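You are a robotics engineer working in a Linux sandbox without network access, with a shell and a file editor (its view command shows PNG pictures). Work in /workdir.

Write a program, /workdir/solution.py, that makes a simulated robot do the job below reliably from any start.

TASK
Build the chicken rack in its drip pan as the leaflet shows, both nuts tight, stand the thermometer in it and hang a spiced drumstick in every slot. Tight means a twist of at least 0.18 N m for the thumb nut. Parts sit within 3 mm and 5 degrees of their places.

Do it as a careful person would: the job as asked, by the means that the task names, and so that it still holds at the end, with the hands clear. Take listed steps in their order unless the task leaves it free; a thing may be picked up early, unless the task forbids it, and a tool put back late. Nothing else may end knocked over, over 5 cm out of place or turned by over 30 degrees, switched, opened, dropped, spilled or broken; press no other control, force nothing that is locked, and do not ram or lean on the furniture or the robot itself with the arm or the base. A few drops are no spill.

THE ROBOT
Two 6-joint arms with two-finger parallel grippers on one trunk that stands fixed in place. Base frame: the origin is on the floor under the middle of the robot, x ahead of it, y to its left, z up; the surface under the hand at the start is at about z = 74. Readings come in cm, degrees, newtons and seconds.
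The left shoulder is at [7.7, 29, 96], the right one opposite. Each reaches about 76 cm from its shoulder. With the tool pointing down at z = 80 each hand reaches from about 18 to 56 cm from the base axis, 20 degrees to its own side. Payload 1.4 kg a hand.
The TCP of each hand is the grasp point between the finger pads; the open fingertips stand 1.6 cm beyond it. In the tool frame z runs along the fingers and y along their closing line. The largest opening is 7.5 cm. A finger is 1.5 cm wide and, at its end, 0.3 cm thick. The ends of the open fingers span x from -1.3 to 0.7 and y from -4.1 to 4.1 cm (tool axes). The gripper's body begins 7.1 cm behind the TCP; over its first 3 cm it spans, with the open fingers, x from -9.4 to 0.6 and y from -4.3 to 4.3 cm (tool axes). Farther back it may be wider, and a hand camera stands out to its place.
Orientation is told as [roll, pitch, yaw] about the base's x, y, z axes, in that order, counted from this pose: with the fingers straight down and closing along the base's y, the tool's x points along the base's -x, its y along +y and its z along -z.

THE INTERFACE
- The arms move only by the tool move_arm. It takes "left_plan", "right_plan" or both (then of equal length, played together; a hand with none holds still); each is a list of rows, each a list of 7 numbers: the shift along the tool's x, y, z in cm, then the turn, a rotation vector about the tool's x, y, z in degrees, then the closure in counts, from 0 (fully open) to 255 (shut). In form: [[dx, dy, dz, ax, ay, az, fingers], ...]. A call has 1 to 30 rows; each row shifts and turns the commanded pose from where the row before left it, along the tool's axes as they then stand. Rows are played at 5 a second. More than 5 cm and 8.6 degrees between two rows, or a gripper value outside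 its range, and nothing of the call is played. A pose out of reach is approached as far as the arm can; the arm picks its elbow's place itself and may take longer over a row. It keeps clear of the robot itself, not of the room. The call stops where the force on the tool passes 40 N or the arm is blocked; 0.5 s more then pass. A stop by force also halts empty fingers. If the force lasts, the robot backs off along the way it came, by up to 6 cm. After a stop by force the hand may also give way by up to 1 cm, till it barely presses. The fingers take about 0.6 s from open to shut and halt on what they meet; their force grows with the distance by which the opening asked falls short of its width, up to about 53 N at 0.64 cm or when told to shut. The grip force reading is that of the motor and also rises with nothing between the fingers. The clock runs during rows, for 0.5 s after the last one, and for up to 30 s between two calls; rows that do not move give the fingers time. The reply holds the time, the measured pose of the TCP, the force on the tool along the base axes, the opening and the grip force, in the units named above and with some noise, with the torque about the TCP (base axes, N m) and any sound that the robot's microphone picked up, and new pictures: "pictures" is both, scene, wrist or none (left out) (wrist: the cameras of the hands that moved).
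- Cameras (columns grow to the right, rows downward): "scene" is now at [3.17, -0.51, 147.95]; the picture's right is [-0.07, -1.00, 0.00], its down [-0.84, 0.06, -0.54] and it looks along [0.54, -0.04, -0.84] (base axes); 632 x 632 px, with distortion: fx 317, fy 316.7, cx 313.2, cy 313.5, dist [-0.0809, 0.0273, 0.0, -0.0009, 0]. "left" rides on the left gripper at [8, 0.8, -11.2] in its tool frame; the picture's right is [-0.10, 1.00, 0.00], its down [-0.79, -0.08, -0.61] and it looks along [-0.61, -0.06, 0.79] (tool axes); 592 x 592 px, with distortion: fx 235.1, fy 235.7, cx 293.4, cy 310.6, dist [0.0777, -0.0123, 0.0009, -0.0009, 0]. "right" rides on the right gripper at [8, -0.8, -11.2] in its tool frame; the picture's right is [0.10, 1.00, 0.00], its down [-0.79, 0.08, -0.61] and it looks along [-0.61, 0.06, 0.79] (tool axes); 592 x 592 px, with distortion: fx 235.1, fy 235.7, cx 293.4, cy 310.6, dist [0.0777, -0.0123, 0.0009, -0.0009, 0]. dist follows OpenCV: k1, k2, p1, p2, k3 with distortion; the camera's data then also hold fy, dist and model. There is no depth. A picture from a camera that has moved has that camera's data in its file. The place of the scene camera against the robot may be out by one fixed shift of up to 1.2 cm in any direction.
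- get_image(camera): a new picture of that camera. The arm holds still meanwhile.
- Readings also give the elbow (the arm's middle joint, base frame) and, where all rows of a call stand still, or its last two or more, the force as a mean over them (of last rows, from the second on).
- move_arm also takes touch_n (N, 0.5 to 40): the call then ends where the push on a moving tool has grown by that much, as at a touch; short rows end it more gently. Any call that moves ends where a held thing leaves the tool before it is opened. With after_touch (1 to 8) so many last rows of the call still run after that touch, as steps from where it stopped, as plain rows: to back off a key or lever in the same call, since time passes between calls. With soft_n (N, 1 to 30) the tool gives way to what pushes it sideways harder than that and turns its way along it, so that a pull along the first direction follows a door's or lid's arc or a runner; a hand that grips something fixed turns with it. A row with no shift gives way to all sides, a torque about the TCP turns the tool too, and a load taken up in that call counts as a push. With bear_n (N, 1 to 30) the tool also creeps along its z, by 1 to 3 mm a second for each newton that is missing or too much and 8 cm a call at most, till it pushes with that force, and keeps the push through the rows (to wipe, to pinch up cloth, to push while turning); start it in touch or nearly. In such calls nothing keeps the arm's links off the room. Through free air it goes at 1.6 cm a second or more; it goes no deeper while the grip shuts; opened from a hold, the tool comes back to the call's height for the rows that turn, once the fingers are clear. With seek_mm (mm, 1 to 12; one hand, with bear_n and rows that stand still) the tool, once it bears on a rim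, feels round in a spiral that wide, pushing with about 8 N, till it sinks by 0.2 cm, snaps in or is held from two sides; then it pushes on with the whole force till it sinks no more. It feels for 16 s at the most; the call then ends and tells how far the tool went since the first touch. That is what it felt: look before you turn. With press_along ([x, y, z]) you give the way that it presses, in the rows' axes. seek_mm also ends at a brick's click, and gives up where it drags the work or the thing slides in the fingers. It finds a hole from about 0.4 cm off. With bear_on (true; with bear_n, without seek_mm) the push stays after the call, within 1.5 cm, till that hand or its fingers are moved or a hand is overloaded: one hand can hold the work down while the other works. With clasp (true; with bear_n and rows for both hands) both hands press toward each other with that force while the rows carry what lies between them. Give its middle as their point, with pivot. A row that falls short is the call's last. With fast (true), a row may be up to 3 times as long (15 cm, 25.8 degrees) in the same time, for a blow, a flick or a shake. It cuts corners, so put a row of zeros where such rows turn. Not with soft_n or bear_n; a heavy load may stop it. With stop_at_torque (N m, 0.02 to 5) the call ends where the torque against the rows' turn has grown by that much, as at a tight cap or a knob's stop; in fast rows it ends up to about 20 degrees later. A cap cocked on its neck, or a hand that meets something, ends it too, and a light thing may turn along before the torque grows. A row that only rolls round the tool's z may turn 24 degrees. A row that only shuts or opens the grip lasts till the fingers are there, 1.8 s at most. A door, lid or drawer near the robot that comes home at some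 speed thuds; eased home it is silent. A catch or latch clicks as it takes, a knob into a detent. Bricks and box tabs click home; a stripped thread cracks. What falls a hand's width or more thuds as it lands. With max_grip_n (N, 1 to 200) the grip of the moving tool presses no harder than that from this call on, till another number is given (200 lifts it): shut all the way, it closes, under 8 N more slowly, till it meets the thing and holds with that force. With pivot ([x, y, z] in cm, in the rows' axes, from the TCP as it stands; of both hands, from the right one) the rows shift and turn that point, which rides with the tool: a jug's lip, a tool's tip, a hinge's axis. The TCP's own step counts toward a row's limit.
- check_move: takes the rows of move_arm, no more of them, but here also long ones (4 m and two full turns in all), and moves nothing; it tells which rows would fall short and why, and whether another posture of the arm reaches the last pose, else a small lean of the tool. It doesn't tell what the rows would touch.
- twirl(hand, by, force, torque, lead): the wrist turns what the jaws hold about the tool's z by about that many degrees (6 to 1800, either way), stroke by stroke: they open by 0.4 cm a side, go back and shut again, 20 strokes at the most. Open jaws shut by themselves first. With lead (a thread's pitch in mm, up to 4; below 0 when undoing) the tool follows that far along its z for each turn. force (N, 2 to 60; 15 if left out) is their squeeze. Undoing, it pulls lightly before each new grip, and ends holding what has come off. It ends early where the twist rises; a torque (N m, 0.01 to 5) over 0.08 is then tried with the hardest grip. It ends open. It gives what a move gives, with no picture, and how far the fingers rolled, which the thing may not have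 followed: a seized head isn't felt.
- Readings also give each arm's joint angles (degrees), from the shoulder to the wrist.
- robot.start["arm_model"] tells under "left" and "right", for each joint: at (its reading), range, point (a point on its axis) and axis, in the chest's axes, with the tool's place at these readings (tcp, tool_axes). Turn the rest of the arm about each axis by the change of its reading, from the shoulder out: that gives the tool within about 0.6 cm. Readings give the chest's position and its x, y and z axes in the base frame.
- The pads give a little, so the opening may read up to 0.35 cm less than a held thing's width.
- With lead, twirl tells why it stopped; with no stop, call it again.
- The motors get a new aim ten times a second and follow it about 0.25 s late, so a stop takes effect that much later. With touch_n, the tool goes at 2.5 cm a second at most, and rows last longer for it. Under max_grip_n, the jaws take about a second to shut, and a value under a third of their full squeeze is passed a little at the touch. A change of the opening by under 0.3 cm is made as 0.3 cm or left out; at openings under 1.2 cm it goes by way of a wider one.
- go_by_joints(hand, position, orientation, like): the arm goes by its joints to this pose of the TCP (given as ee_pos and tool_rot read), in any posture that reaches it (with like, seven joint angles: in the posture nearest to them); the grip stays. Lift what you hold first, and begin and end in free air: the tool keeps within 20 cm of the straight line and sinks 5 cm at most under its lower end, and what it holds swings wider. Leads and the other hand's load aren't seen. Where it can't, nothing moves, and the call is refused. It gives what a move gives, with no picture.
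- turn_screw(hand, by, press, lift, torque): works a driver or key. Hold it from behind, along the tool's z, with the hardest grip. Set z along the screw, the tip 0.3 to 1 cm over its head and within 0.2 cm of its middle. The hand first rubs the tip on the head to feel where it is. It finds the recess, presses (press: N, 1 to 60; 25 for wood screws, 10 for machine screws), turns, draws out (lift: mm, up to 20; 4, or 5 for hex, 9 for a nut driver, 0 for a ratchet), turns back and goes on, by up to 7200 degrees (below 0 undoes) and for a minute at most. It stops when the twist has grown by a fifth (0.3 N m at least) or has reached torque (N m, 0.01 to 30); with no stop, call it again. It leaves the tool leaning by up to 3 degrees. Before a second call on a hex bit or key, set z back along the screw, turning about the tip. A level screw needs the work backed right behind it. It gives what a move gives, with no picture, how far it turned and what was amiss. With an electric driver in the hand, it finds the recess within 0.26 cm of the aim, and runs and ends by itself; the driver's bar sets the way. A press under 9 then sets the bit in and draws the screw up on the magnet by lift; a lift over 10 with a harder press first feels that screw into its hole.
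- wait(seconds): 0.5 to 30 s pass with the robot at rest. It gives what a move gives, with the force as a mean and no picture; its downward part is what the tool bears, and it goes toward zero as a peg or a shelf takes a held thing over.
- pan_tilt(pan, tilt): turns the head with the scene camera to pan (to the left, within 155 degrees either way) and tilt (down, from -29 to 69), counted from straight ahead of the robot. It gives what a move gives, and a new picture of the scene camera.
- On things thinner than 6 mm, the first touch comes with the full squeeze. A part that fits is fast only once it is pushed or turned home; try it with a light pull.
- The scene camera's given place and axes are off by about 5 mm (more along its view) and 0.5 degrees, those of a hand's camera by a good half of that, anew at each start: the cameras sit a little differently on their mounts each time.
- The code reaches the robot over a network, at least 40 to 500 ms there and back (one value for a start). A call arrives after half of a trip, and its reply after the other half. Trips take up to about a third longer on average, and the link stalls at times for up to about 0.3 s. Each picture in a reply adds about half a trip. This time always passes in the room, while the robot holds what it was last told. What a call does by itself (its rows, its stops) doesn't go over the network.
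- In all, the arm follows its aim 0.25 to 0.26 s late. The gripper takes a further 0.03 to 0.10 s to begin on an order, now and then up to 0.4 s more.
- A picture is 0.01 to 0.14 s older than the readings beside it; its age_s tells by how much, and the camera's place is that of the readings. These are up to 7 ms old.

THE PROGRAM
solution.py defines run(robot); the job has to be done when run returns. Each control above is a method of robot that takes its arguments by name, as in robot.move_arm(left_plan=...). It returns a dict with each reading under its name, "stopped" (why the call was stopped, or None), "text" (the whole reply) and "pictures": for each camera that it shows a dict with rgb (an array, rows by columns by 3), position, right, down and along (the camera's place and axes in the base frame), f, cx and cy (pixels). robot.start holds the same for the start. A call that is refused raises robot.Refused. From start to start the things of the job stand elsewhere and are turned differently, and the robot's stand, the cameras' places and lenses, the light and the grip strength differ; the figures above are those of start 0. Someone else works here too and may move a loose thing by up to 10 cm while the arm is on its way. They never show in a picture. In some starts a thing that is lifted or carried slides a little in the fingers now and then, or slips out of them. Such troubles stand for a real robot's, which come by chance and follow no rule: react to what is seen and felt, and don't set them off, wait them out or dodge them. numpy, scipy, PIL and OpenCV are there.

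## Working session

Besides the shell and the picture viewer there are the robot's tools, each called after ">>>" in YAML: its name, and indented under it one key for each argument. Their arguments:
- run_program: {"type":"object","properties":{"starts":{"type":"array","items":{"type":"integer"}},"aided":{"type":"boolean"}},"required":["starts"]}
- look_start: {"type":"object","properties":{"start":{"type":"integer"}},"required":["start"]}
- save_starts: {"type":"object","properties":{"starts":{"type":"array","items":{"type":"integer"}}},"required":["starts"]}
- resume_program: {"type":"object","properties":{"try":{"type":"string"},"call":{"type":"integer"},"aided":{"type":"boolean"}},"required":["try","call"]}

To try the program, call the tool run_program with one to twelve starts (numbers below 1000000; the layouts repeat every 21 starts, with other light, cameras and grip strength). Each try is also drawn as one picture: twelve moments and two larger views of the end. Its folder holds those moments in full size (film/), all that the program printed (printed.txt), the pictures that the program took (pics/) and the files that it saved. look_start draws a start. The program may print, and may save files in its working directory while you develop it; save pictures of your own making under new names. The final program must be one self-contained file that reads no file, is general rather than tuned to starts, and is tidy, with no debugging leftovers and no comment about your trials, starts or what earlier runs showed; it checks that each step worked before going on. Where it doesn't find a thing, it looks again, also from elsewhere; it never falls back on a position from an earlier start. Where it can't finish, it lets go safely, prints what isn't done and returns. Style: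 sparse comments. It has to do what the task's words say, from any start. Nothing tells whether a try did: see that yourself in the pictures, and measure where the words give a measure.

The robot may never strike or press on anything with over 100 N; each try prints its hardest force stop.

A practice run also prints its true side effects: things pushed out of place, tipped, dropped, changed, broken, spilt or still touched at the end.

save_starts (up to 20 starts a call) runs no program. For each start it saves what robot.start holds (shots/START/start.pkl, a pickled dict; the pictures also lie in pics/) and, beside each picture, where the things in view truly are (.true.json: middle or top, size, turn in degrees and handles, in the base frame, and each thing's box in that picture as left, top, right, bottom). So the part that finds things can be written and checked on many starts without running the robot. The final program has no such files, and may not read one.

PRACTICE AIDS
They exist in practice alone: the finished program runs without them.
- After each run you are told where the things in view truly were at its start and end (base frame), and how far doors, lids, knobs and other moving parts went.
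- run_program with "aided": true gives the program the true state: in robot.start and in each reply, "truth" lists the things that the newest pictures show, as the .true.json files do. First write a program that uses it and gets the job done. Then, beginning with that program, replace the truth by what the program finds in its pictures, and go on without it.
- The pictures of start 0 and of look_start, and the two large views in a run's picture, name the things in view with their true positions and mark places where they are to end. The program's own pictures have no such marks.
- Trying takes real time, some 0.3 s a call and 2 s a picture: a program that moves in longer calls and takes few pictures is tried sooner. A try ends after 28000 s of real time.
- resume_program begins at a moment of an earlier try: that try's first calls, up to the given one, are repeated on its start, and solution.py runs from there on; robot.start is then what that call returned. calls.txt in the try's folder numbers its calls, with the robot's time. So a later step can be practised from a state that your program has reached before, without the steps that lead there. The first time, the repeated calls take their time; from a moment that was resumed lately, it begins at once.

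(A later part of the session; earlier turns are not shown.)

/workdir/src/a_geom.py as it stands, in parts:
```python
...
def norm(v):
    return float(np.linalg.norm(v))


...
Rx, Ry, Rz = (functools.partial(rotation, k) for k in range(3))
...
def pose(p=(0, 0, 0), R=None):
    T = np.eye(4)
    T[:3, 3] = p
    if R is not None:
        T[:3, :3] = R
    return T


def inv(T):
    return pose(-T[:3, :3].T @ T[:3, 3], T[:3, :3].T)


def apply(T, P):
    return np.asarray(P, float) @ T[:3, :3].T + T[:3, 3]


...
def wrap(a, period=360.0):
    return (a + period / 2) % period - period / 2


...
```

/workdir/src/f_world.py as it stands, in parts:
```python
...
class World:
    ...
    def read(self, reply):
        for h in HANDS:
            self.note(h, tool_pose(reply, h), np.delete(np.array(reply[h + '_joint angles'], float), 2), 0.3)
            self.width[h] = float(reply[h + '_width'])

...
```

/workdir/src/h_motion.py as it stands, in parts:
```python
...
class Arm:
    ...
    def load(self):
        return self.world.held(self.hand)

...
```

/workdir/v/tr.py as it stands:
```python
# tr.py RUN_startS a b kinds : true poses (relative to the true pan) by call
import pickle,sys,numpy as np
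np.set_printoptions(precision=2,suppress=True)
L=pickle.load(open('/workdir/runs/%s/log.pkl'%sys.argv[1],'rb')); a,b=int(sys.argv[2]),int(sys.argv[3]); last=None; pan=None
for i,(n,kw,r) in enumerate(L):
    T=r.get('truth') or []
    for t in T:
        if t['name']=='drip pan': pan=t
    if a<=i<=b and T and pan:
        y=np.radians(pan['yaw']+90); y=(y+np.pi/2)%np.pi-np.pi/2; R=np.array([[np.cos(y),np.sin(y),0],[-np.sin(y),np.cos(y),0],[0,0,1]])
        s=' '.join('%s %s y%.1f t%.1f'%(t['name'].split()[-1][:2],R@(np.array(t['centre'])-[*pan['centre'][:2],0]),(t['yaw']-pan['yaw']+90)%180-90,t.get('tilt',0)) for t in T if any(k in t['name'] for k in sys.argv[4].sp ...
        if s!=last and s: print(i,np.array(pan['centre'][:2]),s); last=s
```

```bash
cd /workdir && cat > v/dr.py <<'E'
# true drumstick poses near a point of the rail frame: dr.py RUN a b x y
exec(open('/workdir/v/lib.py').read())
run,a,b,x,y=sys.argv[1],int(sys.argv[2]),int(sys.argv[3]),float(sys.argv[4]),float(sys.argv[5])
L=pickle.load(open(f'/workdir/runs/{run}/log.pkl','rb')); B=None
for n,(name,kw,r) in enumerate(L[:b+1]):
    tr=r.get('truth') or []; ra=[t for t in tr if t['name']=='slotted rail']
    if ra: B=inv(pose(ra[0]['centre'],Rz(wrap(2*(ra[0]['yaw']+90))/2)))
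    if n<a: continue
    h='left' if 'left_plan' in kw else 'right' if 'right_plan' in kw else None
    out=[(apply(B,t['centre']).round(2).tolist(),t['tilt']) for t in tr if t['name']=='spiced drumstick' and norm(apply(B,t['centre'])[:2]-(x,y))<3]
    print(n,name[:4],h and (h[0],len(kw[h+'_plan']),apply(B,r[h+'_ee_pos']).round(1).tolist(),r[h+'_width'],r[h+'_force']),out, ra and ra[0]['centre'])
E
v/py v/dr.py 036_start85 894 903 0 4 | cut -c1-170; v/lg 036_start95 762 802 170;  v/py v/dr.py 036_start95 790 803 9.2 4 | cut -c1-170
```

```text
894 get_ None [([-0.0, 5.5, -4.5], 2)] [44.5, -5.1, 90.2]
895 move ('l', 6, [1.0, 6.3, 0.2], 2.21, [0.6, -0.5, -0.6]) [([0.19, 5.4, -4.3], 2)] [44.5, -5.1, 90.2]
896 move ('l', 8, [0.7, 4.0, -0.0], 2.21, [-1.7, 0.6, -0.3]) [([-0.04, 3.2, -4.5], 1)] [44.5, -5.1, 90.2]
897 get_ None [([-0.04, 3.2, -4.5], 1)] [44.5, -5.1, 90.2]
898 move ('l', 5, [0.8, 4.2, -0.4], 2.21, [-1.3, 0.3, 0.8]) [([-0.04, 3.2, -4.9], 1)] [44.5, -5.1, 90.2]
899 move ('l', 1, [0.8, 4.1, -0.4], 2.21, [0.1, -0.1, -0.3]) [([-0.04, 3.2, -4.9], 1)] [44.5, -5.1, 90.2]
900 move ('l', 1, [0.8, 4.0, -0.3], 3.3, [0.4, 0.4, 0.3]) [([-0.04, 3.3, -5.2], 0)] [44.5, -5.1, 90.2]
901 move ('l', 10, [0.1, 7.1, 3.0], 3.3, [1.6, 0.0, -1.1]) [([-0.04, 3.3, -5.2], 0)] [44.5, -5.1, 90.2]
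902 get_ None [([-0.04, 3.3, -5.2], 0)] [44.5, -5.1, 90.2]
903 move ('r', 15, [-0.1, -29.7, 11.6], 3.3, [-1.8, 0.1, -1.0]) [([-0.04, 3.3, -5.2], 0)] [44.5, -5.1, 90.2]
 762 see r 0.12 | pa 0.87 0.01/0.0 | dr 0.97 0.12/0.4 [0.02 -0.21 0.08]
 762 hung [-0.09 -0.02 0.01 0.07 0.44 -0.] [-0. -0.02 0.]
 762 STEP drumstick 6 1415.7 1205.0
 762 PLAN drumstick 3s left w 2.25 3.9 at [47. 23. 77.] q [-2. 49. 91. 42. 74. 85.] to [53. 3. 91.] q [18. 37. 111. -43. 42. -10.] cost 1.0 1.2 2.2
 767 see l 0.08 | dr 0.97 0.00/0.0 [-0.24 0.01 0.13]
 769 see l 0.08 | dr 0.93 0.00/0.1 [-0.24 0. 0.13]
 771 see l 0.07 | dr 0.98 0.00/0.1 [-0.24 0. 0.13]
 772 jaws (0, 18) 2.17 14.1
 774 see l 0.10 | dr 0.94 0.05/0.6 [-0.16 0.03 0.11]
 777 see l 0.14 | pa 0.89 0.02/0.0 | dr 0.82 3.00/29.4 [-0.08 0.08 0.12]
 781 see l 0.12 | pa 0.90 0.01/0.0 | dr 0.91 0.07/1.2 [-0.05 0.04 0.04]
 785 see rl 0.03 0.10 | pa 0.92 0.01/0.0 | dr 0.87 0.12/3.0 [-0.05 0.01 0.02]
 788 see lr 0.15 0.04 | pa 0.91 0.01/0.0 | dr 0.84 0.03/1.0 [0.02 0.03 0.08]
 792 see lr 0.13 0.04 | pa 0.89 0.01/0.0 | dr 0.87 0.02/0.5 [0.07 -0.06 0.06]
 792 in [-0.11 0.22 0.81 -0.47 -0.26 0.09] [-2.2 1.2 -0.8]
 794 in [0.16 -0.18 1.06 -0.02 -0.48 0.13] [-1.7 1.1 -0.5]
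 796 in [0.06 0.21 0.87 0.18 -0.08 0.1] [-1.6 0.5 -1.4]
 802 see lr 0.11 0.06 | pa 0.84 0.01/0.0 | dr 0.82 0.27/2.6 [0.06 -0.08 -0.01]
 802 hung [-0.04 0.25 -0.06 2.52 0.74 -0.01] [0. 0.22 0.]
 802 STEP drumstick 7 1465.8 1486.0
 802 PLAN drumstick 2s left w 2.25 3.9 at [41. 23. 77.] q [-3. 38. 112. 32. 74. 84.] to [48. 3. 91.] q [20. 30. 123. -49. 45. -10.] cost 1.0 1.2 2.2
790 move ('l', 9, [9.3, 4.3, 0.4], 2.13, [-2.2, 1.2, -0.8]) [([9.04, 3.76, -4.4], 4)] [43.3, -1.7, 90.2]
791 get_ None [([9.04, 3.76, -4.4], 4)] [43.3, -1.7, 90.2]
792 get_ None [([9.04, 3.76, -4.4], 4)] [43.3, -1.7, 90.2]
793 move ('l', 5, [9.4, 5.2, 0.3], 2.13, [-1.9, 0.1, -1.5]) [([9.03, 4.36, -4.5], 3)] [43.3, -1.7, 90.2]
794 move ('l', 5, [9.4, 3.9, 0.6], 2.13, [-1.7, 1.1, -0.5]) [([9.24, 3.36, -4.2], 4)] [43.3, -1.7, 90.2]
795 move ('l', 5, [9.4, 5.2, 0.4], 2.13, [2.1, -0.7, -1.2]) [([9.02, 4.46, -4.4], 3)] [43.3, -1.7, 90.2]
796 move ('l', 5, [9.3, 4.3, 0.4], 2.13, [-1.6, 0.5, -1.4]) [([9.14, 3.76, -4.4], 3)] [43.3, -1.7, 90.2]
797 move ('l', 5, [9.4, 4.4, 0.2], 2.13, [-2.5, 1.4, 0.6]) [([9.14, 3.76, -4.5], 3)] [43.3, -1.7, 90.2]
798 move ('l', 1, [9.4, 4.4, 0.3], 2.13, [-0.3, -0.7, -0.3]) [([9.14, 3.76, -4.5], 3)] [43.3, -1.7, 90.2]
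799 move ('l', 1, [9.5, 4.4, 0.3], 3.25, [-0.9, -0.6, 0.1]) [([9.03, 3.96, -5.2], 1)] [43.3, -1.7, 90.2]
800 move ('l', 10, [8.5, 6.4, 4.4], 3.25, [-0.9, -0.8, -1.1]) [([9.03, 4.06, -5.2], 0)] [43.3, -1.7, 90.2]
801 get_ None [([9.03, 4.06, -5.2], 0)] [43.3, -1.7, 90.2]
802 get_ None [([9.03, 4.06, -5.2], 0)] [43.3, -1.7, 90.2]
803 move ('r', 15, [3.1, -34.1, 12.2], 3.25, [2.2, -0.7, 0.9]) [([9.03, 4.06, -5.2], 0)] [43.3, -1.7, 90.2]
```

```bash
cd /workdir
v/lg 036_start88 1015 1130 230 | cut -c1-230 | head -70; v/py v/dr.py 036_start88 1010 1030 -4.6 4 | cut -c1-170 | tail -4
```

```text
1015 see lr 0.07 0.04 | pa 0.81 0.01/0.0 | dr 0.90 0.01/0.2 [0.05 0.01 0.06]
1015 hung [0. 0.03 0. 0.24 0.04 0.] [-0. 0.04 0.]
1015 STEP the last check 1964.4 1981.1
1019 see l 0.18 | pa 0.84 0.02/0.0 | dr 0.81 4.21/3.0 | dr 0.71 0.00/0.0 | dr 0.94 0.01/0.0 | dr 0.96 0.00/0.0 | dr 0.86 0.02/0.3 | th -1.00 0.00/0.0 [0.4 0.65 0.21] [0.01 -0.02 0.06] [0.01 -0.04 0.06] [0.04 -0.07 0.1] [0.05 -0.01
1021 touched 41 [-0.2 -0.88 0.49 -0.6 -0.22 -0.32] [-0.2 -2.2 -0.7] 92.0
1023 see r 0.07 | pa 0.78 0.01/0.0 | dr 0.88 0.72/2.9 [0.03 0.04 0.11]
1024 touched 31 [-0.27 -0.85 0.34 -0.07 0.03 -0.45] [-0.1 0.3 -0.6] 88.0
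1027 see r 0.12 | pa 0.78 0.01/0.0 | dr 0.78 0.14/2.7 [0.15 0.12 0.09]
1027 TROUBLE the drumstick has left its place ['look_over2648', 'review2326']
1027 STEP drumstick 9 2016.2 1993.6
1027 PLAN drumstick 2s right w 2.25 3.5 at [27. -4. 91.] q [50. 22. 95. 64. 89. 31.] to [31. -3. 92.] q [56. 22. 93. 66. 89. -80.] cost 1.0 0.9 1.9
1029 touched 45 [-0.09 0.18 1.33 0.22 0.01 -0.06] [0.9 0.3 1.8] 99.0
1031 touched 30 [-0.52 -0.48 0.05 0.02 -0.73 -0.08] [1.8 -0.7 -2.1] 120.0
1033 see r 0.07 | dr 0.70 0.68/0.4 [0.44 0.71 0.27]
1035 see r 0.04 | dr 0.78 0.06/0.9 [0.45 0.65 0.27]
1037 see r 0.02 | dr 0.79 0.07/0.3 [0.43 0.63 0.34]
1038 jaws (0, 18) 2.18 16.9
1039 touched 99 [-0.78 -1.46 1.42] [-1.4 -0.9 -9.] 86.0
1040 see r 0.11 | dr 0.71 0.73/2.3 [-0.16 -0.06 0.28]
1041 touched 728 [1.45 1.71 1.73 4.82 0.95] [9. 0.4 7.4] 99.0
1043 see r 0.06 | pa 0.76 0.01/0.0 | dr 0.59 1.90/16.0 [0.16 0.15 -0.31]
1046 see r 0.11 | pa 0.78 0.02/0.0 | dr 0.81 0.07/0.6 [0.05 0.01 -0.28]
1049 see lr 0.09 0.12 | pa 0.76 0.02/0.0 | dr 0.79 0.42/0.7 [-0.08 0.17 0.16]
1052 see rl 0.06 0.04 | pa 0.78 0.01/0.0 | dr 0.64 0.04/0.6 [-0.12 0.17 0.17]
1056 see rl 0.33 0.04 | pa 0.77 0.03/0.0 | dr 0.67 0.15/0.6 [-0.16 0.15 0.17]
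1056 in [-0.07 2.55 1.11 4.33 -0.4 1.66] [-0.9 5.2 0.3]
1056 TROUBLE the drumstick did not go into its slot ['hang_drumstick2622']
1063 see r 0.07 | dr 1.00 0.05/0.6 [0.05 -0.07 0.34]
1064 touched 39 [0.29 0.07 1.27] [0.1 -0.1 1.3] 93.0
1069 see r 0.13 | dr 0.85 0.67/7.6 [0.08 -0.03 0.14]
1069 STEP drumstick 9 2103.7 2064.2
1069 PLAN drumstick 1s left w 2.25 3.9 at [38. 10. 77.] q [43. 26. 145. -30. 117. 29.] to [31. -3. 91.] q [31. 27. 108. 40. 42. 97.] cost 2.9 1.7 4.6
1077 see l 0.10 | dr 1.00 0.08/0.3 [0.01 -0.11 0.14]
1079 see l 0.10 | dr 0.93 0.02/0.4 [-0.01 -0.11 0.14]
1081 see l 0.09 | dr 0.75 0.75/0.7 [-0.74 0.04 0.14]
1083 settle [0.56 -0.1 -0.19] [0.2 0.28 0.03] [-0.03 -0.07 0.01]
1084 jaws (0, 18) 2.18 16.8
1086 see l 0.08 | dr 0.80 0.04/0.2 [-0.78 -0.02 0.12]
1090 see l 0.08 | pa 0.77 0.01/0.0 | dr 0.96 0.09/3.6 [0.07 0.12 0.71]
1093 see rl 0.06 0.03 | pa 0.77 0.01/0.0 | dr 0.56 0.31/1.0 [-0.01 -0.07 0.92]
1096 see lr 0.04 0.03 | pa 0.76 0.01/0.0 | dr 0.74 0.53/1.0 [-0.05 -0.31 0.43]
1100 see lr 0.12 0.04 | pa 0.71 0.87/2.0 | dr 0.72 0.46/2.3 [-0.01 -0.59 -0.02]
1100 in [-0.5 1.73 0.53 0.65 0.06 -2.63] [-2.3 6.6 1.6]
1100 TROUBLE the drumstick did not go into its slot ['hang_drumstick2622']
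1103 STEP drumstick 9 2159.6 2190.8
1106 see l 0.05 | pa 0.79 0.01/0.1 | dr 0.80 0.07/0.4 [-0.08 -0.64 0.01]
1109 see rl 0.09 0.01 | pa 0.81 0.01/0.1 | dr 0.68 0.15/0.7 [0.06 -0.52 -0.05]
1112 see lr 0.03 0.03 | pa 0.80 0.01/0.0 | dr 0.69 0.19/1.3 [0.11 -0.34 -0.08]
1116 see lr 0.10 0.04 | pa 0.74 0.39/0.7 | dr 0.86 0.19/1.7 [0.07 -0.6 -0.1]
1116 in [-0.49 1.52 1.04 3.41 1.56 -0.47] [-2.6 6.1 1.8]
1116 TROUBLE the drumstick did not go into its slot ['hang_drumstick2622']
1122 see l 0.08 | dr 0.72 0.41/2.7 [-0.18 -0.48 -0.51]
1128 see l 0.11 | dr 0.82 0.17/1.8 [-0.14 -0.2 0.14]
1128 STEP drumstick 9 2200.2 2239.9
1128 PLAN drumstick 1s left w 2.25 3.9 at [36. 16. 77.] q [2. 34. 145. -12. 52. 112.] to [31. -4. 91.] q [41. 13. 119. 12. 43. -44.] cost 5.2 1.4 6.6
1027 get_ None [([-4.59, 3.35, -5.2], 0)] [36.2, -5.1, 90.2]
1028 move ('l', 14, [11.4, 37.9, 7.3], 3.3, [0.5, -0.2, -0.2]) [([-4.59, 3.35, -5.2], 0)] [36.2, -5.1, 90.2]
1029 move ('l', 14, [-2.8, 57.9, 15.3], 3.3, [0.9, 0.3, 1.8]) [([-4.59, 3.35, -5.2], 0)] [36.2, -5.1, 90.2]
1030 move ('r', 1, [-6.3, 0.4, 6.1], 3.49, [0.5, 1.5, 0.7]) [([-4.59, 3.35, -5.2], 0)] [36.2, -5.1, 90.2]
```

```bash
cd /workdir && sed -n '/def attached/,/def match/p' src/f_world.py; grep -n "1019 see" runs/036_start88/dbg.txt | cut -c1-420; grep -h -A40 "STEP the last check" runs/036_*/dbg.txt | grep "| th" | sed 's/.*| pa/pa/; s/moved //g; s/\[.*//' | cut -c1-170
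```

```text
    def attached(frame, local, slot):
        J = adjoint(inv(local)) @ frame[1]
        J[:, slot] += np.eye(6)
        return frame[0] @ local, J

    def camera(self, name):
        if name == 'scene':
            i = self.slots['head']
            return self.attached(self.frame(None), self.head @ twist(self.x[i]), i)
        i = self.slots[name, 'mount']
        return self.attached(self.frame(name), self.mount[name] @ twist(self.x[i]), i)

    def pose(self, what):
        if isinstance(what, Thing):
            return self.pose(what.parent) @ what.local
        return np.eye(4) if what is None else self.base(what) @ forward(what, self.joints(what))

    def relative(self, thing, to):
        (T, J), (B, K) = self.frame(thing), self.frame(to)
        return inv(B) @ T, J - adjoint(inv(T) @ B) @ K

    def doubt(self, thing, to, point=(0, 0, 0)):
        """Standard deviations, in base axes, of where a point of the thing is against another frame."""
        J = self.pose(thing)[:3, :3] @ (adjoint(inv(pose(point))) @ self.relative(thing, to)[1])[:3]
        return np.sqrt(np.diag(J @ self.P @ J.T))

    def put(self, thing, T, sd, parent=None):
        thing.local, thing.parent, thing.known, thing.free = inv(self.pose(parent)) @ T, parent, True, np.ones(6)
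        self.P[thing.slot] = 0
        self.P[:, thing.slot] = 0
        self.loosen(thing, sd)

    def loosen(self, thing, sd, axes=np.eye(3), about=None):
        """Adds doubt along and about the given axes, which stand at the thing's origin or at a given point."""
        T = self.pose(thing)
        A = adjoint(inv(T) @ pose(T[:3, 3] if about is None else about, axes)) * np.outer(thing.free, sd)
        self.P[thing.slot, thing.slot] += A @ A.T

    def hand_over(self, thing, parent):
        local, J = self.relative(thing, parent)
        self.P[thing.slot] = J @ self.P
        self.P[:, thing.slot] = self.P @ J.T
        thing.local, thing.parent = local, parent

    def respin(self, thing, spin):
        """Turns the frame of a thing that looks the same after that turn."""
        A = adjoint(inv(spin))
        self.P[thing.slot] = A @ self.P[thing.slot]
        self.P[:, thing.slot] = self.P[:, thing.slot] @ A.T
        thing.local = thing.local @ spin

    def assume(self, thing, miss, sd):
        """Takes it as measured that miss(the thing's pose in its parent) is zero."""
        r = np.asarray(miss(thing.local), float)
        J = np.zeros((len(r), self.size))
        J[:, thing.slot] = np.array([miss(thing.local @ twist(1e-3 * e)) - r for e in np.eye(6)]).T * 1e3
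        K = self.P @ J.T @ np.linalg.inv(J @ self.P @ J.T + np.diag(np.square(sd)))
        self.correct(-K @ r, K @ J @ self.P)

    def correct(self, change, gained):
        self.P -= (gained + gained.T) / 2
        self.x += change
        for t in self.things:
            t.local = t.local @ twist(change[t.slot])

    def state(self):
        return self.x.copy(), self.P.copy(), [t.local for t in self.things]

    def restore(self, state):
        self.x[:], self.P[:] = state[:2]
        for t, local in zip(self.things, state[2]):
            t.local = local

    def unsettle(self, thing, size, jump=0.0):
        """Allows for a slide of about that size in the fingers or on the ground, from a random start."""
        T, sd = pose(self.pose(thing)[:3, 3]), lying(1, min(40 / thing.shape.extent, 12)) * [1, 1, 0, 0, 0, 1]
        if thing.parent in HANDS:
            T, sd = self.pose(thing.parent) @ pose(PAD), np.array([1, 0.15, 1, 2, 12, 2])
            sd[3:] *= 2.5 if thing.kind in ROUND else 1
        elif thing.parent:
            sd = np.array([1, 1, 1, 4, 4, 4])
        own = inv(self.pose(thing)) @ T
        thing.local = thing.local @ twist(thing.free * twist_of(own @ twist(self.rng.normal(size=6) * sd * jump) @ inv(own)))
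        self.loosen(thing, sd * size, T[:3, :3], T[:3, 3])

    def overlap(self, thing):
        """How deep the edges of a thing lie in other things."""
        P = apply(self.pose(thing), thing.shape.edges[:, :3])
        others = [t for t in self.things if t.known and thing not in (t, t.parent)]
        return -min(t.shape.distance(apply(inv(self.pose(t)), P), np.zeros(len(P))).min(initial=0) for t in others)

    def match(self, views, things, skip=(), search=True):
585:1019 see l inn 0.18  d | pa 0.84 moved 0.02/0.0 | dr 0.81 moved 4.21/3.0 | dr 0.71 moved 0.00/0.0 | dr 0.94 moved 0.01/0.0 | dr 0.96 moved 0.00/0.0 | dr 0.86 moved 0.02/0.3 | th -1.00 moved 0.00/0.0 [0.4  0.65 0.21] [ 0.01 -0.02  0.06] [ 0.01 -0.04  0.06] [ 0.04 -0.07  0.1 ] [ 0.05 -0.01  0.05] [ 0.06 -0.03  0.04]
pa 0.87 0.01/0.0 | dr 0.90 0.04/0.1 | dr 0.77 0.01/0.0 | dr 0.81 0.01/0.1 | dr 0.80 0.00/0.0 | dr 0.68 0.01/0.0 | th 0.89 0.00/0.0 
pa 0.84 0.02/0.0 | dr 0.76 0.00/0.0 | dr 0.90 0.00/0.0 | dr 0.79 0.00/0.0 | dr 0.76 0.02/0.3 | dr 0.80 0.01/0.0 | th 1.00 0.00/0.0 
pa 0.86 0.03/0.0 | dr 0.75 0.00/0.0 | dr 0.76 0.00/0.0 | dr 0.77 0.01/0.1 | dr 0.80 0.01/0.0 | dr 0.90 0.07/0.3 | th 0.88 0.01/0.0 
pa 0.83 0.02/0.0 | dr 0.64 0.00/0.0 | dr 0.97 0.00/0.0 | dr 0.79 0.00/0.0 | dr 0.94 0.01/0.0 | dr 0.81 0.00/0.0 | th 0.80 0.01/0.0 
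pa 0.78 0.01/0.0 | dr 0.82 0.04/0.1 | dr 0.90 0.00/0.0 | dr 0.69 0.48/3.8 | dr 0.92 0.00/0.1 | dr 0.75 0.01/0.1 | th 0.85 0.01/0.0 
pa 0.83 0.04/0.0 | dr 0.79 0.00/0.0 | dr 0.80 0.00/0.0 | dr 0.89 0.00/0.0 | dr 0.78 0.01/0.0 | dr 0.88 0.02/0.4 | th 0.96 0.02/0.0 
pa 0.87 0.01/0.0 | dr 0.84 0.03/0.1 | dr 0.79 0.00/0.1 | dr 0.91 0.00/0.1 | dr 0.76 0.01/0.1 | dr 0.79 0.00/0.0 | th 0.94 0.00/0.0 
pa 0.77 0.02/0.0 | dr 0.79 0.01/0.0 | dr 0.87 0.01/0.0 | dr 0.71 0.00/0.0 | dr 0.92 0.01/0.0 | dr 0.79 0.03/0.6 | th 0.75 0.05/0.2 
pa 0.75 0.01/0.0 | dr 0.76 0.01/0.0 | dr 0.83 0.01/0.0 | dr 0.80 0.01/0.1 | dr 0.83 0.00/0.1 | dr 0.84 0.02/0.3 | th 0.76 0.00/0.0 
pa 0.84 0.00/0.0 | dr 0.73 0.00/0.0 | dr 0.89 0.00/0.0 | dr 0.72 0.00/0.0 | dr 0.89 0.01/0.0 | dr 0.79 0.01/0.0 | th 0.95 0.01/0.0 
pa 0.84 0.02/0.0 | dr 0.81 4.21/3.0 | dr 0.71 0.00/0.0 | dr 0.94 0.01/0.0 | dr 0.96 0.00/0.0 | dr 0.86 0.02/0.3 | th -1.00 0.00/0.0 
pa 0.81 0.04/0.0 | dr 0.78 0.00/0.0 | dr 0.85 0.01/0.0 | dr 0.85 0.00/0.0 | dr 0.35 0.00/0.0 | th 0.80 0.00/0.0 
pa 0.82 0.01/0.0 | dr 0.79 0.09/0.4 | dr 0.77 0.01/0.0 | dr 0.83 0.01/0.0 | dr 0.91 0.00/0.0 | th 0.84 0.02/0.0 
pa 0.80 0.03/0.0 | dr 0.83 0.00/0.0 | dr 0.75 0.00/0.0 | dr 1.00 0.00/0.0 | dr 0.86 0.00/0.0 | dr 0.85 0.01/0.0 | th 0.96 0.01/0.0 
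pa 0.78 0.02/0.0 | dr 0.90 0.01/0.3 | dr 0.75 0.01/0.0 | dr 0.92 0.02/0.1 | dr 0.75 0.01/0.1 | dr 0.69 0.00/0.0 | th 0.94 0.01/0.0 
pa 0.84 0.02/0.0 | dr 0.74 0.00/0.1 | dr 0.90 0.00/0.0 | dr 0.70 0.00/0.0 | dr 0.78 0.01/0.1 | dr 0.79 0.04/0.2 | th 0.89 0.01/0.0 
pa 0.82 0.02/0.0 | dr 0.87 0.01/0.2 | dr 0.96 0.00/0.1 | dr 0.85 0.02/0.1 | dr 0.69 0.01/0.0 | dr 0.78 0.03/0.1 | th 0.82 0.16/0.5 
pa 0.86 0.03/0.0 | dr 0.81 0.01/0.0 | dr 0.89 0.00/0.0 | dr 0.78 0.00/0.0 | dr 0.70 0.00/0.0 | dr 0.83 0.03/0.3 | th 0.95 0.01/0.1 
pa 0.78 0.01/0.0 | dr 0.76 0.01/0.1 | dr 0.75 0.01/0.2 | dr 0.91 0.00/0.1 | dr 0.67 0.01/0.0 | dr 0.90 0.01/0.1 | th 1.00 0.00/0.0 
pa 0.85 0.01/0.0 | dr 0.74 0.00/0.0 | dr 0.89 0.00/0.0 | dr 0.69 0.01/0.0 | dr 0.82 0.01/0.0 | dr 0.82 0.01/0.0 | th 0.86 0.01/0.0 
pa 0.81 0.00/0.0 | dr 0.78 0.01/0.0 | dr 0.78 0.02/0.0 | dr 0.62 0.00/0.0 | dr 0.77 0.01/0.0 | dr 0.79 0.05/0.3 | th 0.97 0.01/0.0 
pa 0.77 0.01/0.0 | dr 0.77 0.00/0.0 | dr 0.95 0.01/0.0 | dr 0.90 0.00/0.0 | dr 0.86 0.00/0.0 | dr 0.88 0.01/0.0 | th 0.95 0.01/0.0 
pa 0.85 0.01/0.0 | dr 0.85 0.00/0.0 | dr 0.76 0.01/0.0 | dr 0.94 0.01/0.0 | dr 0.71 0.00/0.0 | dr 0.81 0.01/0.2 | th 0.97 0.00/0.0 
pa 0.78 0.01/0.0 | dr 0.85 0.01/0.0 | dr 0.84 0.01/0.0 | dr 0.75 0.00/0.0 | dr 0.79 0.00/0.0 | dr 0.82 0.01/0.1 | th 0.87 0.00/0.0 
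```

```bash
cd /workdir; python v/tr.py 036_start85 905 1157 upright 2>&1 | awk '{k=$2 $3 $4 $5 $6 $7 $8; if(k!=last) print; last=k}' | cut -c1-150 | head -40; v/lg 036_start85 1016 1156 200 | cut -c1-180 | grep -v "see\|STEP" | head -40
```

```text
905 [44.5 -5.2] up [-13.3  -0.1  82.6] y0.0 t0.0 up [13.3  0.1 82.6] y0.0 t0.0
926 [43.2  5. ] up [-13.31  -0.57  83.  ] y0.0 t5.0 up [13.39 -0.63 83.  ] y0.0 t5.0
931 [43.2  5. ] up [-13.31  -0.47  83.  ] y0.0 t4.0 up [13.39 -0.53 83.  ] y0.0 t4.0
934 [43.2  5.1] up [-13.3  -0.5  83. ] y0.0 t5.0 up [13.3 -0.2 83. ] y0.0 t5.0
936 [43.1  5.1] up [-13.3  -0.5  83. ] y0.0 t5.0 up [13.4 -0.2 83. ] y0.0 t5.0
964 [43.1  5.1] up [-13.3  -2.8  83.8] y0.0 t19.0 up [13.4 -2.5 83.8] y0.0 t19.0
966 [43.1  5.1] up [-13.3  -0.6  82.9] y0.0 t4.0 up [13.4 -0.3 83. ] y0.0 t4.0
975 [43.1  5.1] up [-13.31  -0.47  83.  ] y0.0 t4.0 up [13.39 -0.63 83.  ] y0.0 t4.0
977 [43.1  5.1] up [-13.31  -0.47  82.9 ] y-1.0 t4.0 up [13.39 -0.63 82.9 ] y0.0 t4.0
1032 [39.1  1.9] up [-13.39  -0.5   82.9 ] y0.0 t4.0 up [13.34 -0.5  82.9 ] y0.0 t4.0
1033 [36.2  0.5] up [-13.31  -0.59  82.9 ] y0.0 t4.0 up [13.34 -0.61 82.9 ] y0.0 t4.0
1035 [36.2  0.5] up [-13.41  -0.61  82.9 ] y0.0 t4.0 up [13.35 -0.71 82.9 ] y0.0 t4.0
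1037 [36.1  0.5] up [-13.31  -0.59  82.9 ] y0.0 t5.0 up [13.35 -0.71 83.  ] y0.0 t5.0
1038 [36.1  0.5] up [-13.4  -0.7  82.9] y0.0 t5.0 up [13.25 -0.72 83.2 ] y0.0 t5.0
1040 [36.1  0.5] up [-13.5   -0.71  82.9 ] y0.0 t5.0 up [13.25 -0.72 83.2 ] y0.0 t5.0
1042 [36.   0.5] up [-13.4  -0.7  82.9] y0.0 t5.0 up [13.26 -0.82 83.2 ] y0.0 t5.0
1044 [36.   0.5] up [-13.39  -0.8   82.9 ] y0.0 t5.0 up [13.26 -0.82 83.2 ] y0.0 t5.0
1048 [35.9  0.5] up [-13.39  -0.8   82.9 ] y0.0 t5.0 up [13.26 -0.82 83.2 ] y0.0 t6.0
1049 [35.9  0.4] up [-13.49  -0.81  83.  ] y0.0 t6.0 up [13.25 -0.72 83.2 ] y0.0 t6.0
1051 [35.8  0.4] up [-13.39  -0.8   83.  ] y0.0 t6.0 up [13.25 -0.72 83.2 ] y0.0 t6.0
1055 [35.8  0.4] up [-13.49  -0.81  83.  ] y0.0 t6.0 up [13.25 -0.72 83.3 ] y0.0 t6.0
1056 [35.8  0.5] up [-13.48  -0.91  83.  ] y0.0 t6.0 up [13.26 -0.82 83.3 ] y0.0 t6.0
1057 [35.8  0.5] up [-13.47  -1.01  83.  ] y0.0 t6.0 up [13.16 -0.83 83.3 ] y0.0 t6.0
1058 [35.7  0.5] up [-13.37  -1.    83.  ] y0.0 t6.0 up [13.26 -0.82 83.3 ] y0.0 t6.0
1061 [35.7  0.5] up [-13.47  -1.01  83.  ] y0.0 t6.0 up [13.27 -0.92 83.3 ] y0.0 t6.0
1062 [35.6  0.5] up [-13.36  -1.1   83.  ] y0.0 t7.0 up [13.37 -0.91 83.3 ] y1.0 t7.0
1065 [35.6  0.5] up [-13.36  -1.1   83.1 ] y0.0 t7.0 up [13.27 -0.92 83.3 ] y1.0 t7.0
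1068 [35.6  0.5] up [-13.46  -1.11  83.1 ] y0.0 t7.0 up [13.27 -0.92 83.3 ] y1.0 t7.0
1072 [35.5  0.5] up [-13.36  -1.1   83.1 ] y1.0 t7.0 up [13.37 -0.91 83.3 ] y1.0 t7.0
1074 [35.5  0.5] up [-13.38  -0.87  83.1 ] y0.0 t7.0 up [13.25 -1.15 83.3 ] y0.0 t7.0
1075 [35.5  0.5] up [-13.37  -0.97  83.1 ] y0.0 t7.0 up [13.25 -1.15 83.3 ] y0.0 t7.0
1077 [35.5  0.5] up [-13.47  -0.98  83.1 ] y0.0 t7.0 up [13.25 -1.15 83.3 ] y0.0 t7.0
1080 [35.4  0.5] up [-13.37  -0.97  83.1 ] y0.0 t7.0 up [13.35 -1.14 83.3 ] y0.0 t7.0
1087 [35.4  0.5] up [-13.46  -1.08  83.1 ] y0.0 t8.0 up [13.25 -1.15 83.3 ] y0.0 t8.0
1088 [35.4  0.5] up [-13.46  -1.08  83.2 ] y0.0 t8.0 up [13.25 -1.15 83.3 ] y0.0 t8.0
1090 [35.3  0.5] up [-13.36  -1.07  83.2 ] y0.0 t8.0 up [13.35 -1.14 83.3 ] y0.0 t8.0
1101 [35.2  0.5] up [-13.36  -1.07  83.2 ] y0.0 t8.0 up [13.35 -1.14 83.2 ] y0.0 t8.0
1103 [35.2  0.5] up [-13.35  -1.17  83.2 ] y0.0 t8.0 up [13.35 -1.14 83.2 ] y0.0 t8.0
1113 [35.2  0.5] up [-13.45  -1.18  83.2 ] y0.0 t8.0 up [13.26 -1.25 83.2 ] y0.0 t8.0
1114 [35.1  0.5] up [-13.35  -1.17  83.2 ] y0.0 t8.0 up [13.36 -1.24 83.2 ] y0.0 t8.0
1027 settle [0.28 0.02 0.49] [0.23 0.01 0.47] [0.23 0. 0.47] [0.23 0.02 0.47] [0.24 -0. 0.49] [0.23 -0.08 0.44]
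1028 jaws (0, 18) 2.15 13.2
1032 touched 778 [0.78 -1.72 0.14 -2.77 -4.71 0.89] [4. 1.7 -6.] 123.0
1033 touched 766 [0.96 -0.94 0.06 -2.15 -4.97 0.12] [4.5 1.3 -3.5] 127.0
1035 TROUBLE the pan is not where it was ['hang_drumstick2600', 'confirm1769']
1045 find pan 8s 0.42(35,1) 0.21(40,0) 0.15(48,-1)
1060 find pan 7s 0.36(35,1) 0.26(41,0) 0.15(39,-5)
1069 touched 32 [-0.24 0.19 -0.03 0.91 -0.48 -0.24] [0.6 -0.5 0.8] 119.0
1076 find pan 7s 0.37(49,19) 0.35(36,1) 0.22(45,21)
1078 touched 32 [-0.04 0.31 -0.71 0.79 -0.03 -0.31] [-2.9 -0.6 1.4] 71.0
1092 find pan 6s 0.13(51,-1) 0.11(42,-7) 0.07(58,-22)
1102 find pan 6s 0.24(59,28) 0.22(50,24) 0.21(55,26)
1110 find pan 1s 0.06(51,-21) 0.05(38,-20)
1120 find pan 2s 0.11(52,-24) 0.10(56,-19) 0.04(46,-33)
1130 find pan 7s 0.23(49,20) 0.18(44,20) 0.07(52,26)
1142 find pan 6s 0.28(51,20) 0.25(51,24) 0.03(49,40)
1145 touched 367 [1.1 -0.88 0.19 0.27 -3.33] [3.3 0.4 -3.2] 144.0
1148 touched 43 [0.1 -0.49 0.92 -0.74 0.01 0.3] [-2.4 0.1 0.1] 60.0
1150 touched 33 [0.22 0.12 0.32 -1.11 0.19 0.22] [2.1 -0.5 -0.2] 80.0
1155 TROUBLE there is no grip on the pan ['place_pan2356', 'shift_pan2339']
1155 TROUBLE there is no grip on the pan ['place_pan2356', 'shift_pan2339']
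1155 TROUBLE there is no grip on the pan ['place_pan2356', 'shift_pan2339']
1155 TROUBLE there is no grip on the pan ['place_pan2356', 'shift_pan2339']
1155 TROUBLE there is no grip on the pan ['place_pan2356', 'shift_pan2339']
1155 TROUBLE there is no grip on the pan ['place_pan2356', 'shift_pan2339']
1155 TROUBLE there is no grip on the pan ['place_pan2356', 'shift_pan2339']
1155 TROUBLE there is no grip on the pan ['place_pan2356', 'shift_pan2339']
1155 TROUBLE there is no grip on the pan ['place_pan2356', 'shift_pan2339']
1155 TROUBLE there is no grip on the pan ['place_pan2356', 'shift_pan2339']
1155 TROUBLE there is no grip on the pan ['place_pan2356', 'shift_pan2339']
1155 TROUBLE there is no grip on the pan ['place_pan2356', 'shift_pan2339']
1155 TROUBLE there is no grip on the pan ['place_pan2356', 'shift_pan2339']
1155 TROUBLE there is no grip on the pan ['place_pan2356', 'shift_pan2339']
1155 TROUBLE there is no grip on the pan ['place_pan2356', 'shift_pan2339']
1155 TROUBLE there is no grip on the pan ['place_pan2356', 'shift_pan2339']
1155 TROUBLE there is no grip on the pan ['place_pan2356', 'shift_pan2339']
1155 TROUBLE there is no grip on the pan ['place_pan2356', 'shift_pan2339']
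1155 TROUBLE there is no grip on the pan ['place_pan2356', 'shift_pan2339']
1155 TROUBLE there is no grip on the pan ['place_pan2356', 'shift_pan2339']
1155 TROUBLE there is no grip on the pan ['place_pan2356', 'shift_pan2339']
```

```bash
cd /workdir && cat src/g_find.py
```

```text
# ---------------------------------------------------------------- finding things

# For each kind: its colour, the turn after which it looks the same, and the ways in which it can lie.
KINDS = {
    'table': (None, 0, [pose()]),
    'leaflet': ('grey', 60, [pose()]),
    'board': ('laden', 180, [pose()]),
    'drumstick': ('orange', 360, [pose(1.9 * Z, Rx(96))]),
    'pan': ('grey', 180, [pose()]),
    'rail': ('grey', 180, [pose()]),
    'brace': ('grey', 180, [pose(0.6 * Z)]),
    'upright': ('grey', 180, [pose()] + [T for a in (1, -1) for T in (pose(1.4 * Z, Ry(91.3 * a)), pose(5.1 * Z, Rx(102 * a)))]),
    'block': ('pine', 90, [pose()]),
    'thermometer': ('grey', 360, [pose(1.8 * Z, Rx(90)), pose(1.1 * Z, Rx(77)), pose(4.15 * Z, Rx(180))]),
    'nut': ('black', 0, [pose(), pose(1.8 * Z, Rx(180))] + [pose(1.46 * Z, Rz(a) @ Rx(90)) for a in range(0, 360, 45)]),
}
ALIKE = {'grey': ('grey', 'laden', 'orange', 'black'), 'black': ('black', 'grey'), 'orange': ('orange',),
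         'laden': ('laden',), 'pine': ('laden', 'orange', 'grey')}


class Template:
    """Points on, just inside and just outside the outline of a shape in one picture."""

    def __init__(self, shape, T, view, C, count):
        self.view, self.to_camera, self.middle = view, inv(C), apply(T, shape.middle)
        eye = apply(inv(T), C[:3, 3])
        E = max(shape.outline(eye), shape.outline(eye + 2 * X)[:1], key=len)
        total = np.cumsum(np.linalg.norm(E[:, 3:6], axis=1))
        E = E[np.searchsorted(total, (np.arange(count) + 0.5) / count * total[-1])]
        P = E[:, :3]
        across = unit(np.cross(E[:, 3:6], eye - P))
        across *= np.where((across * E[:, 6:9]).sum(1) < 0, -1, 1)[:, None]
        middles = (P + np.roll(P, count // 3, 0))[::2] / 2
        probes = np.r_[P + 0.6 * across, P - 1.0 * across, P - 0.5 * across, middles]
        on = np.split(shape.hides(eye, 3 * probes - 2 * eye), [count, 2 * count, 3 * count])
        inner = P - np.select(on[1:3], [0.5, 0.3], 0.16)[:, None] * across
        self.inner, self.outer = apply(T, np.r_[inner[~on[0]], middles[on[3]]]), apply(T, probes[:count][~on[0]])
        seen = ~shape.hides(eye, P)
        self.edges = apply(T, P[seen])
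        uv, along, outward = (view.project(apply(inv(C) @ T, P + d)) for d in (0, E[:, 3:6], 0.1 * across))
        normal = unit((along - uv)[:, ::-1] * [1, -1])
        self.weights = field_weights(normal * np.sign((normal * (outward - uv)).sum(1))[:, None], E[:, 9])[seen]

    def trim(self, world, thing):
        """Drops the points that are out of sight; gives the share that is left."""
        P = np.r_[self.inner, self.outer, self.edges]
        seen = self.view.inside(apply(self.to_camera, P))
        seen &= ~world.hidden(self.view.camera, inv(self.to_camera)[:3, 3], np.maximum(P, [-999, -999, TABLE + 0.7]), thing)
        a, b, c = np.split(seen, [len(self.inner), len(P) - len(self.edges)])
        self.inner, self.outer, self.edges, self.weights = self.inner[a], self.outer[b], self.edges[c], self.weights[c]
        return min(a.mean(), b.mean(), c.mean())

    def read(self, image, points, moves):
        """The picture's values at the points, for each shift of the shape, or each shift and turn about its middle."""
        if moves.shape[1] > 3:
            points = (points - self.middle) @ rolled(*moves[:, 3:].T).transpose(0, 2, 1) + self.middle
        return self.view.at(image, self.view.project(apply(self.to_camera, points + moves[:, None, :3]).astype(np.float32)))

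    def contrast(self, image, moves):
        return self.read(image, self.inner, moves).mean(1) - self.read(image, self.outer, moves).mean(1)

    def sharpness(self, blur, moves):
        return (self.read(self.view.edge_field(blur), self.edges, moves) * self.weights).sum(2).mean(1)


def ground(world, P):
    """The height of the table, a board or the pan's floor under each point."""
    height = np.full(len(P), TABLE)
    for t in world.all('board') + world.all('pan'):
        if t.known:
            over = t.shape.distance(apply(inv(world.pose(t)), P) * [1, 1, 0] + 0.15 * Z) < 0
            height[over] = TABLE + (BOARD if t.kind == 'board' else FLOOR)
    return height


def on_table(world, P, inset=0.0):
    table = world.one('table')
    return (abs(apply(inv(table.local), P))[:, :2] < np.array(TABLE_HALF) - inset).all(1) | (not table.known)


def spots(world, centre, radius, step):
    line = np.arange(-radius, radius + 0.1, step)
    P = np.stack(np.meshgrid(line, line, [0]), -1).reshape(-1, 3)
    P = P[np.linalg.norm(P, axis=1) <= radius] + [*centre[:2], TABLE]
    return P[on_table(world, P, (0, -5))]


class Finder:
    """Searches one picture for a thing that lies on the table."""

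    def __init__(self, world, view, thing):
        self.world, self.view, self.thing = world.then(view), view, thing
        self.camera = self.world.camera(view.camera)[0]
        self.colour, self.period, self.rests = KINDS[thing.kind]
        self.step, self.turn = 1.0 if thing.shape.extent > 17 else 0.6, min(20, 90 / thing.shape.extent)
        self.image = self.unexplained() if self.colour else None

    def unexplained(self):
        """The map of the thing's colour, toned down where the robot or another thing accounts for it."""
        world, view = self.world, self.view
        mask = np.zeros(view.rgb.shape[:2], np.uint8)
        bodies = [(t.shape.solids[self.colour == 'black' and t.kind == 'pan':], world.pose(t)) for t in world.things
                  if t.known and t is not self.thing and (t.kind == 'leaflet' or KINDS[t.kind][0] in ALIKE[self.colour])]
        bodies += [(gripper_shape(round(world.width[h], 1)).solids, world.pose(h)) for h in HANDS]
        for solids, T in bodies + [(STAND.solids, pose())]:
            for *_, corners in solids:
                t = np.linspace(0, 1, 9 if np.ptp(corners) > 20 else 1)[:, None, None, None]
                P = apply(inv(self.camera) @ T, (corners + t * (corners[:8, None] - corners)).reshape(-1, 3))
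                P = P[P[:, 2] > 0.5 * abs(P[:, :2]).max(1)]
                if len(P):
                    hull = cv2.convexHull(view.project(P).round().astype(np.int32))
                    cv2.fillConvexPoly(mask, hull, 1)
                    cv2.polylines(mask, [hull], True, 1, 2)
        return np.where(mask, 0.2 * view.colour(self.colour), view.colour(self.colour))

    def guesses(self, grid, fallen, by_edges):
        """Rough poses with their scores."""
        grid, found = grid[self.view.inside(apply(inv(self.camera), grid), -20)], []
        for rest in self.rests[:None if fallen else 1] if len(grid) else ():
            for yaw in np.arange(-self.period / 2, self.period / 2 + 0.1, self.turn):
                T = pose(grid.mean(0), Rz(yaw)) @ rest
                template = Template(self.thing.shape, T, self.view, self.camera, 48)
                moves = grid - grid.mean(0)
                if by_edges:
                    scores = template.sharpness(2.5, moves)
                else:
                    moves = moves[template.read(self.image, template.inner[-2:], moves).max(1) > 0.15]
                    moves = moves[template.read(self.image, template.inner[::7], moves).mean(1) > 0.3]
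                    scores = template.contrast(self.image, moves) + template.sharpness(2.5, moves)
                for _ in range(12 if len(moves) else 0):
                    best = scores.argmax()
                    found.append((scores[best], shifted(T, moves[best])))
                    scores[np.linalg.norm(moves - moves[best], axis=1) < 2] = -1
        return found


def distinct(found, count):
    picked = []
    for score, T in sorted(found, key=lambda f: -f[0]):
        if score > 0 and len(picked) < count and all(norm(gap(T, U) * np.repeat([1, 0.05], 3)) > 2 for _, U in picked):
            picked.append((score, T))
    return picked


def refine(finders, T, spread, rng):
    """The pose near T that fits all the pictures best, with its score."""
    thing, judges = finders[0].thing, []
    for f in finders:
        template = Template(thing.shape, T, f.view, f.camera, 110)
        pixels = f.view.f[0] / norm(f.camera[:3, 3] - T[:3, 3])
        weight = template.trim(f.world, thing) ** 2 * min(1, pixels * thing.shape.extent / 20)
        judges += [(f, template, weight, pixels)] * bool(weight > 0.03)
    best, scores, n = np.zeros((1, 6)), np.zeros(1), 7 * np.count_nonzero(spread) ** 2
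    for scale in (0.8, 0.5, 0.25, 0.1) if judges else ():
        moves, scores = np.r_[best, rng.choice(best, n) + rng.normal(size=(n, 6)) * spread * scale], 0
        for f, template, weight, pixels in judges:
            sharpness = template.sharpness(2.5 if scale * pixels > 2 else 1.2, moves)
            scores += weight * (1.4 * sharpness + 0.6 * (sharpness if f.image is None else template.contrast(f.image, moves)))
        best = moves[np.argsort(-scores)[:1 + n // 64]]
    middle = apply(T, thing.shape.middle)
    return (scores.max() / (sum(judge[2] for judge in judges) + 0.2),
            pose(middle + best[0, :3], rolled(*best[0, 3:])) @ pose(-middle) @ T)


def find(world, views, thing, centre, radius, fallen=False, count=8):
    """The likeliest poses of a thing with their scores, best first; a fallen thing may lean on something."""
    finders = [Finder(world, view, thing) for view in views]
    first, found = finders[0], []
    grid = spots(world, centre, radius, first.step)
    modes = [True] if first.image is None else [False, True] if fallen and radius < 16 else [False]
    guesses = [g for f in finders for by_edges in modes for g in distinct(f.guesses(grid, fallen, by_edges), count)]
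    for _, T in distinct(guesses, 3 * count):
        T = shifted(T, (ground(world, T[None, :3, 3])[0] - TABLE) * Z * bool(MASS.get(thing.kind)))
        score, T = refine(finders, T, np.r_[first.step, first.step, 0, 0, 0, 0.7 * min(first.turn, first.period)], world.rng)
        found.append((score, T))
        for size in (2, 1, 0.5) if fallen else ():
            score, T = refine(finders, T, size * np.repeat([0.8, 6 + first.turn / 3], 3), world.rng)
            sunk = TABLE - (apply(T, thing.shape.balls[:, :3])[:, 2] - thing.shape.balls[:, 3]).min()
            found.append((score - 0.07 - 0.15 * max(sunk - 0.3, 0), T))
    return distinct(found, 3 * count)
```

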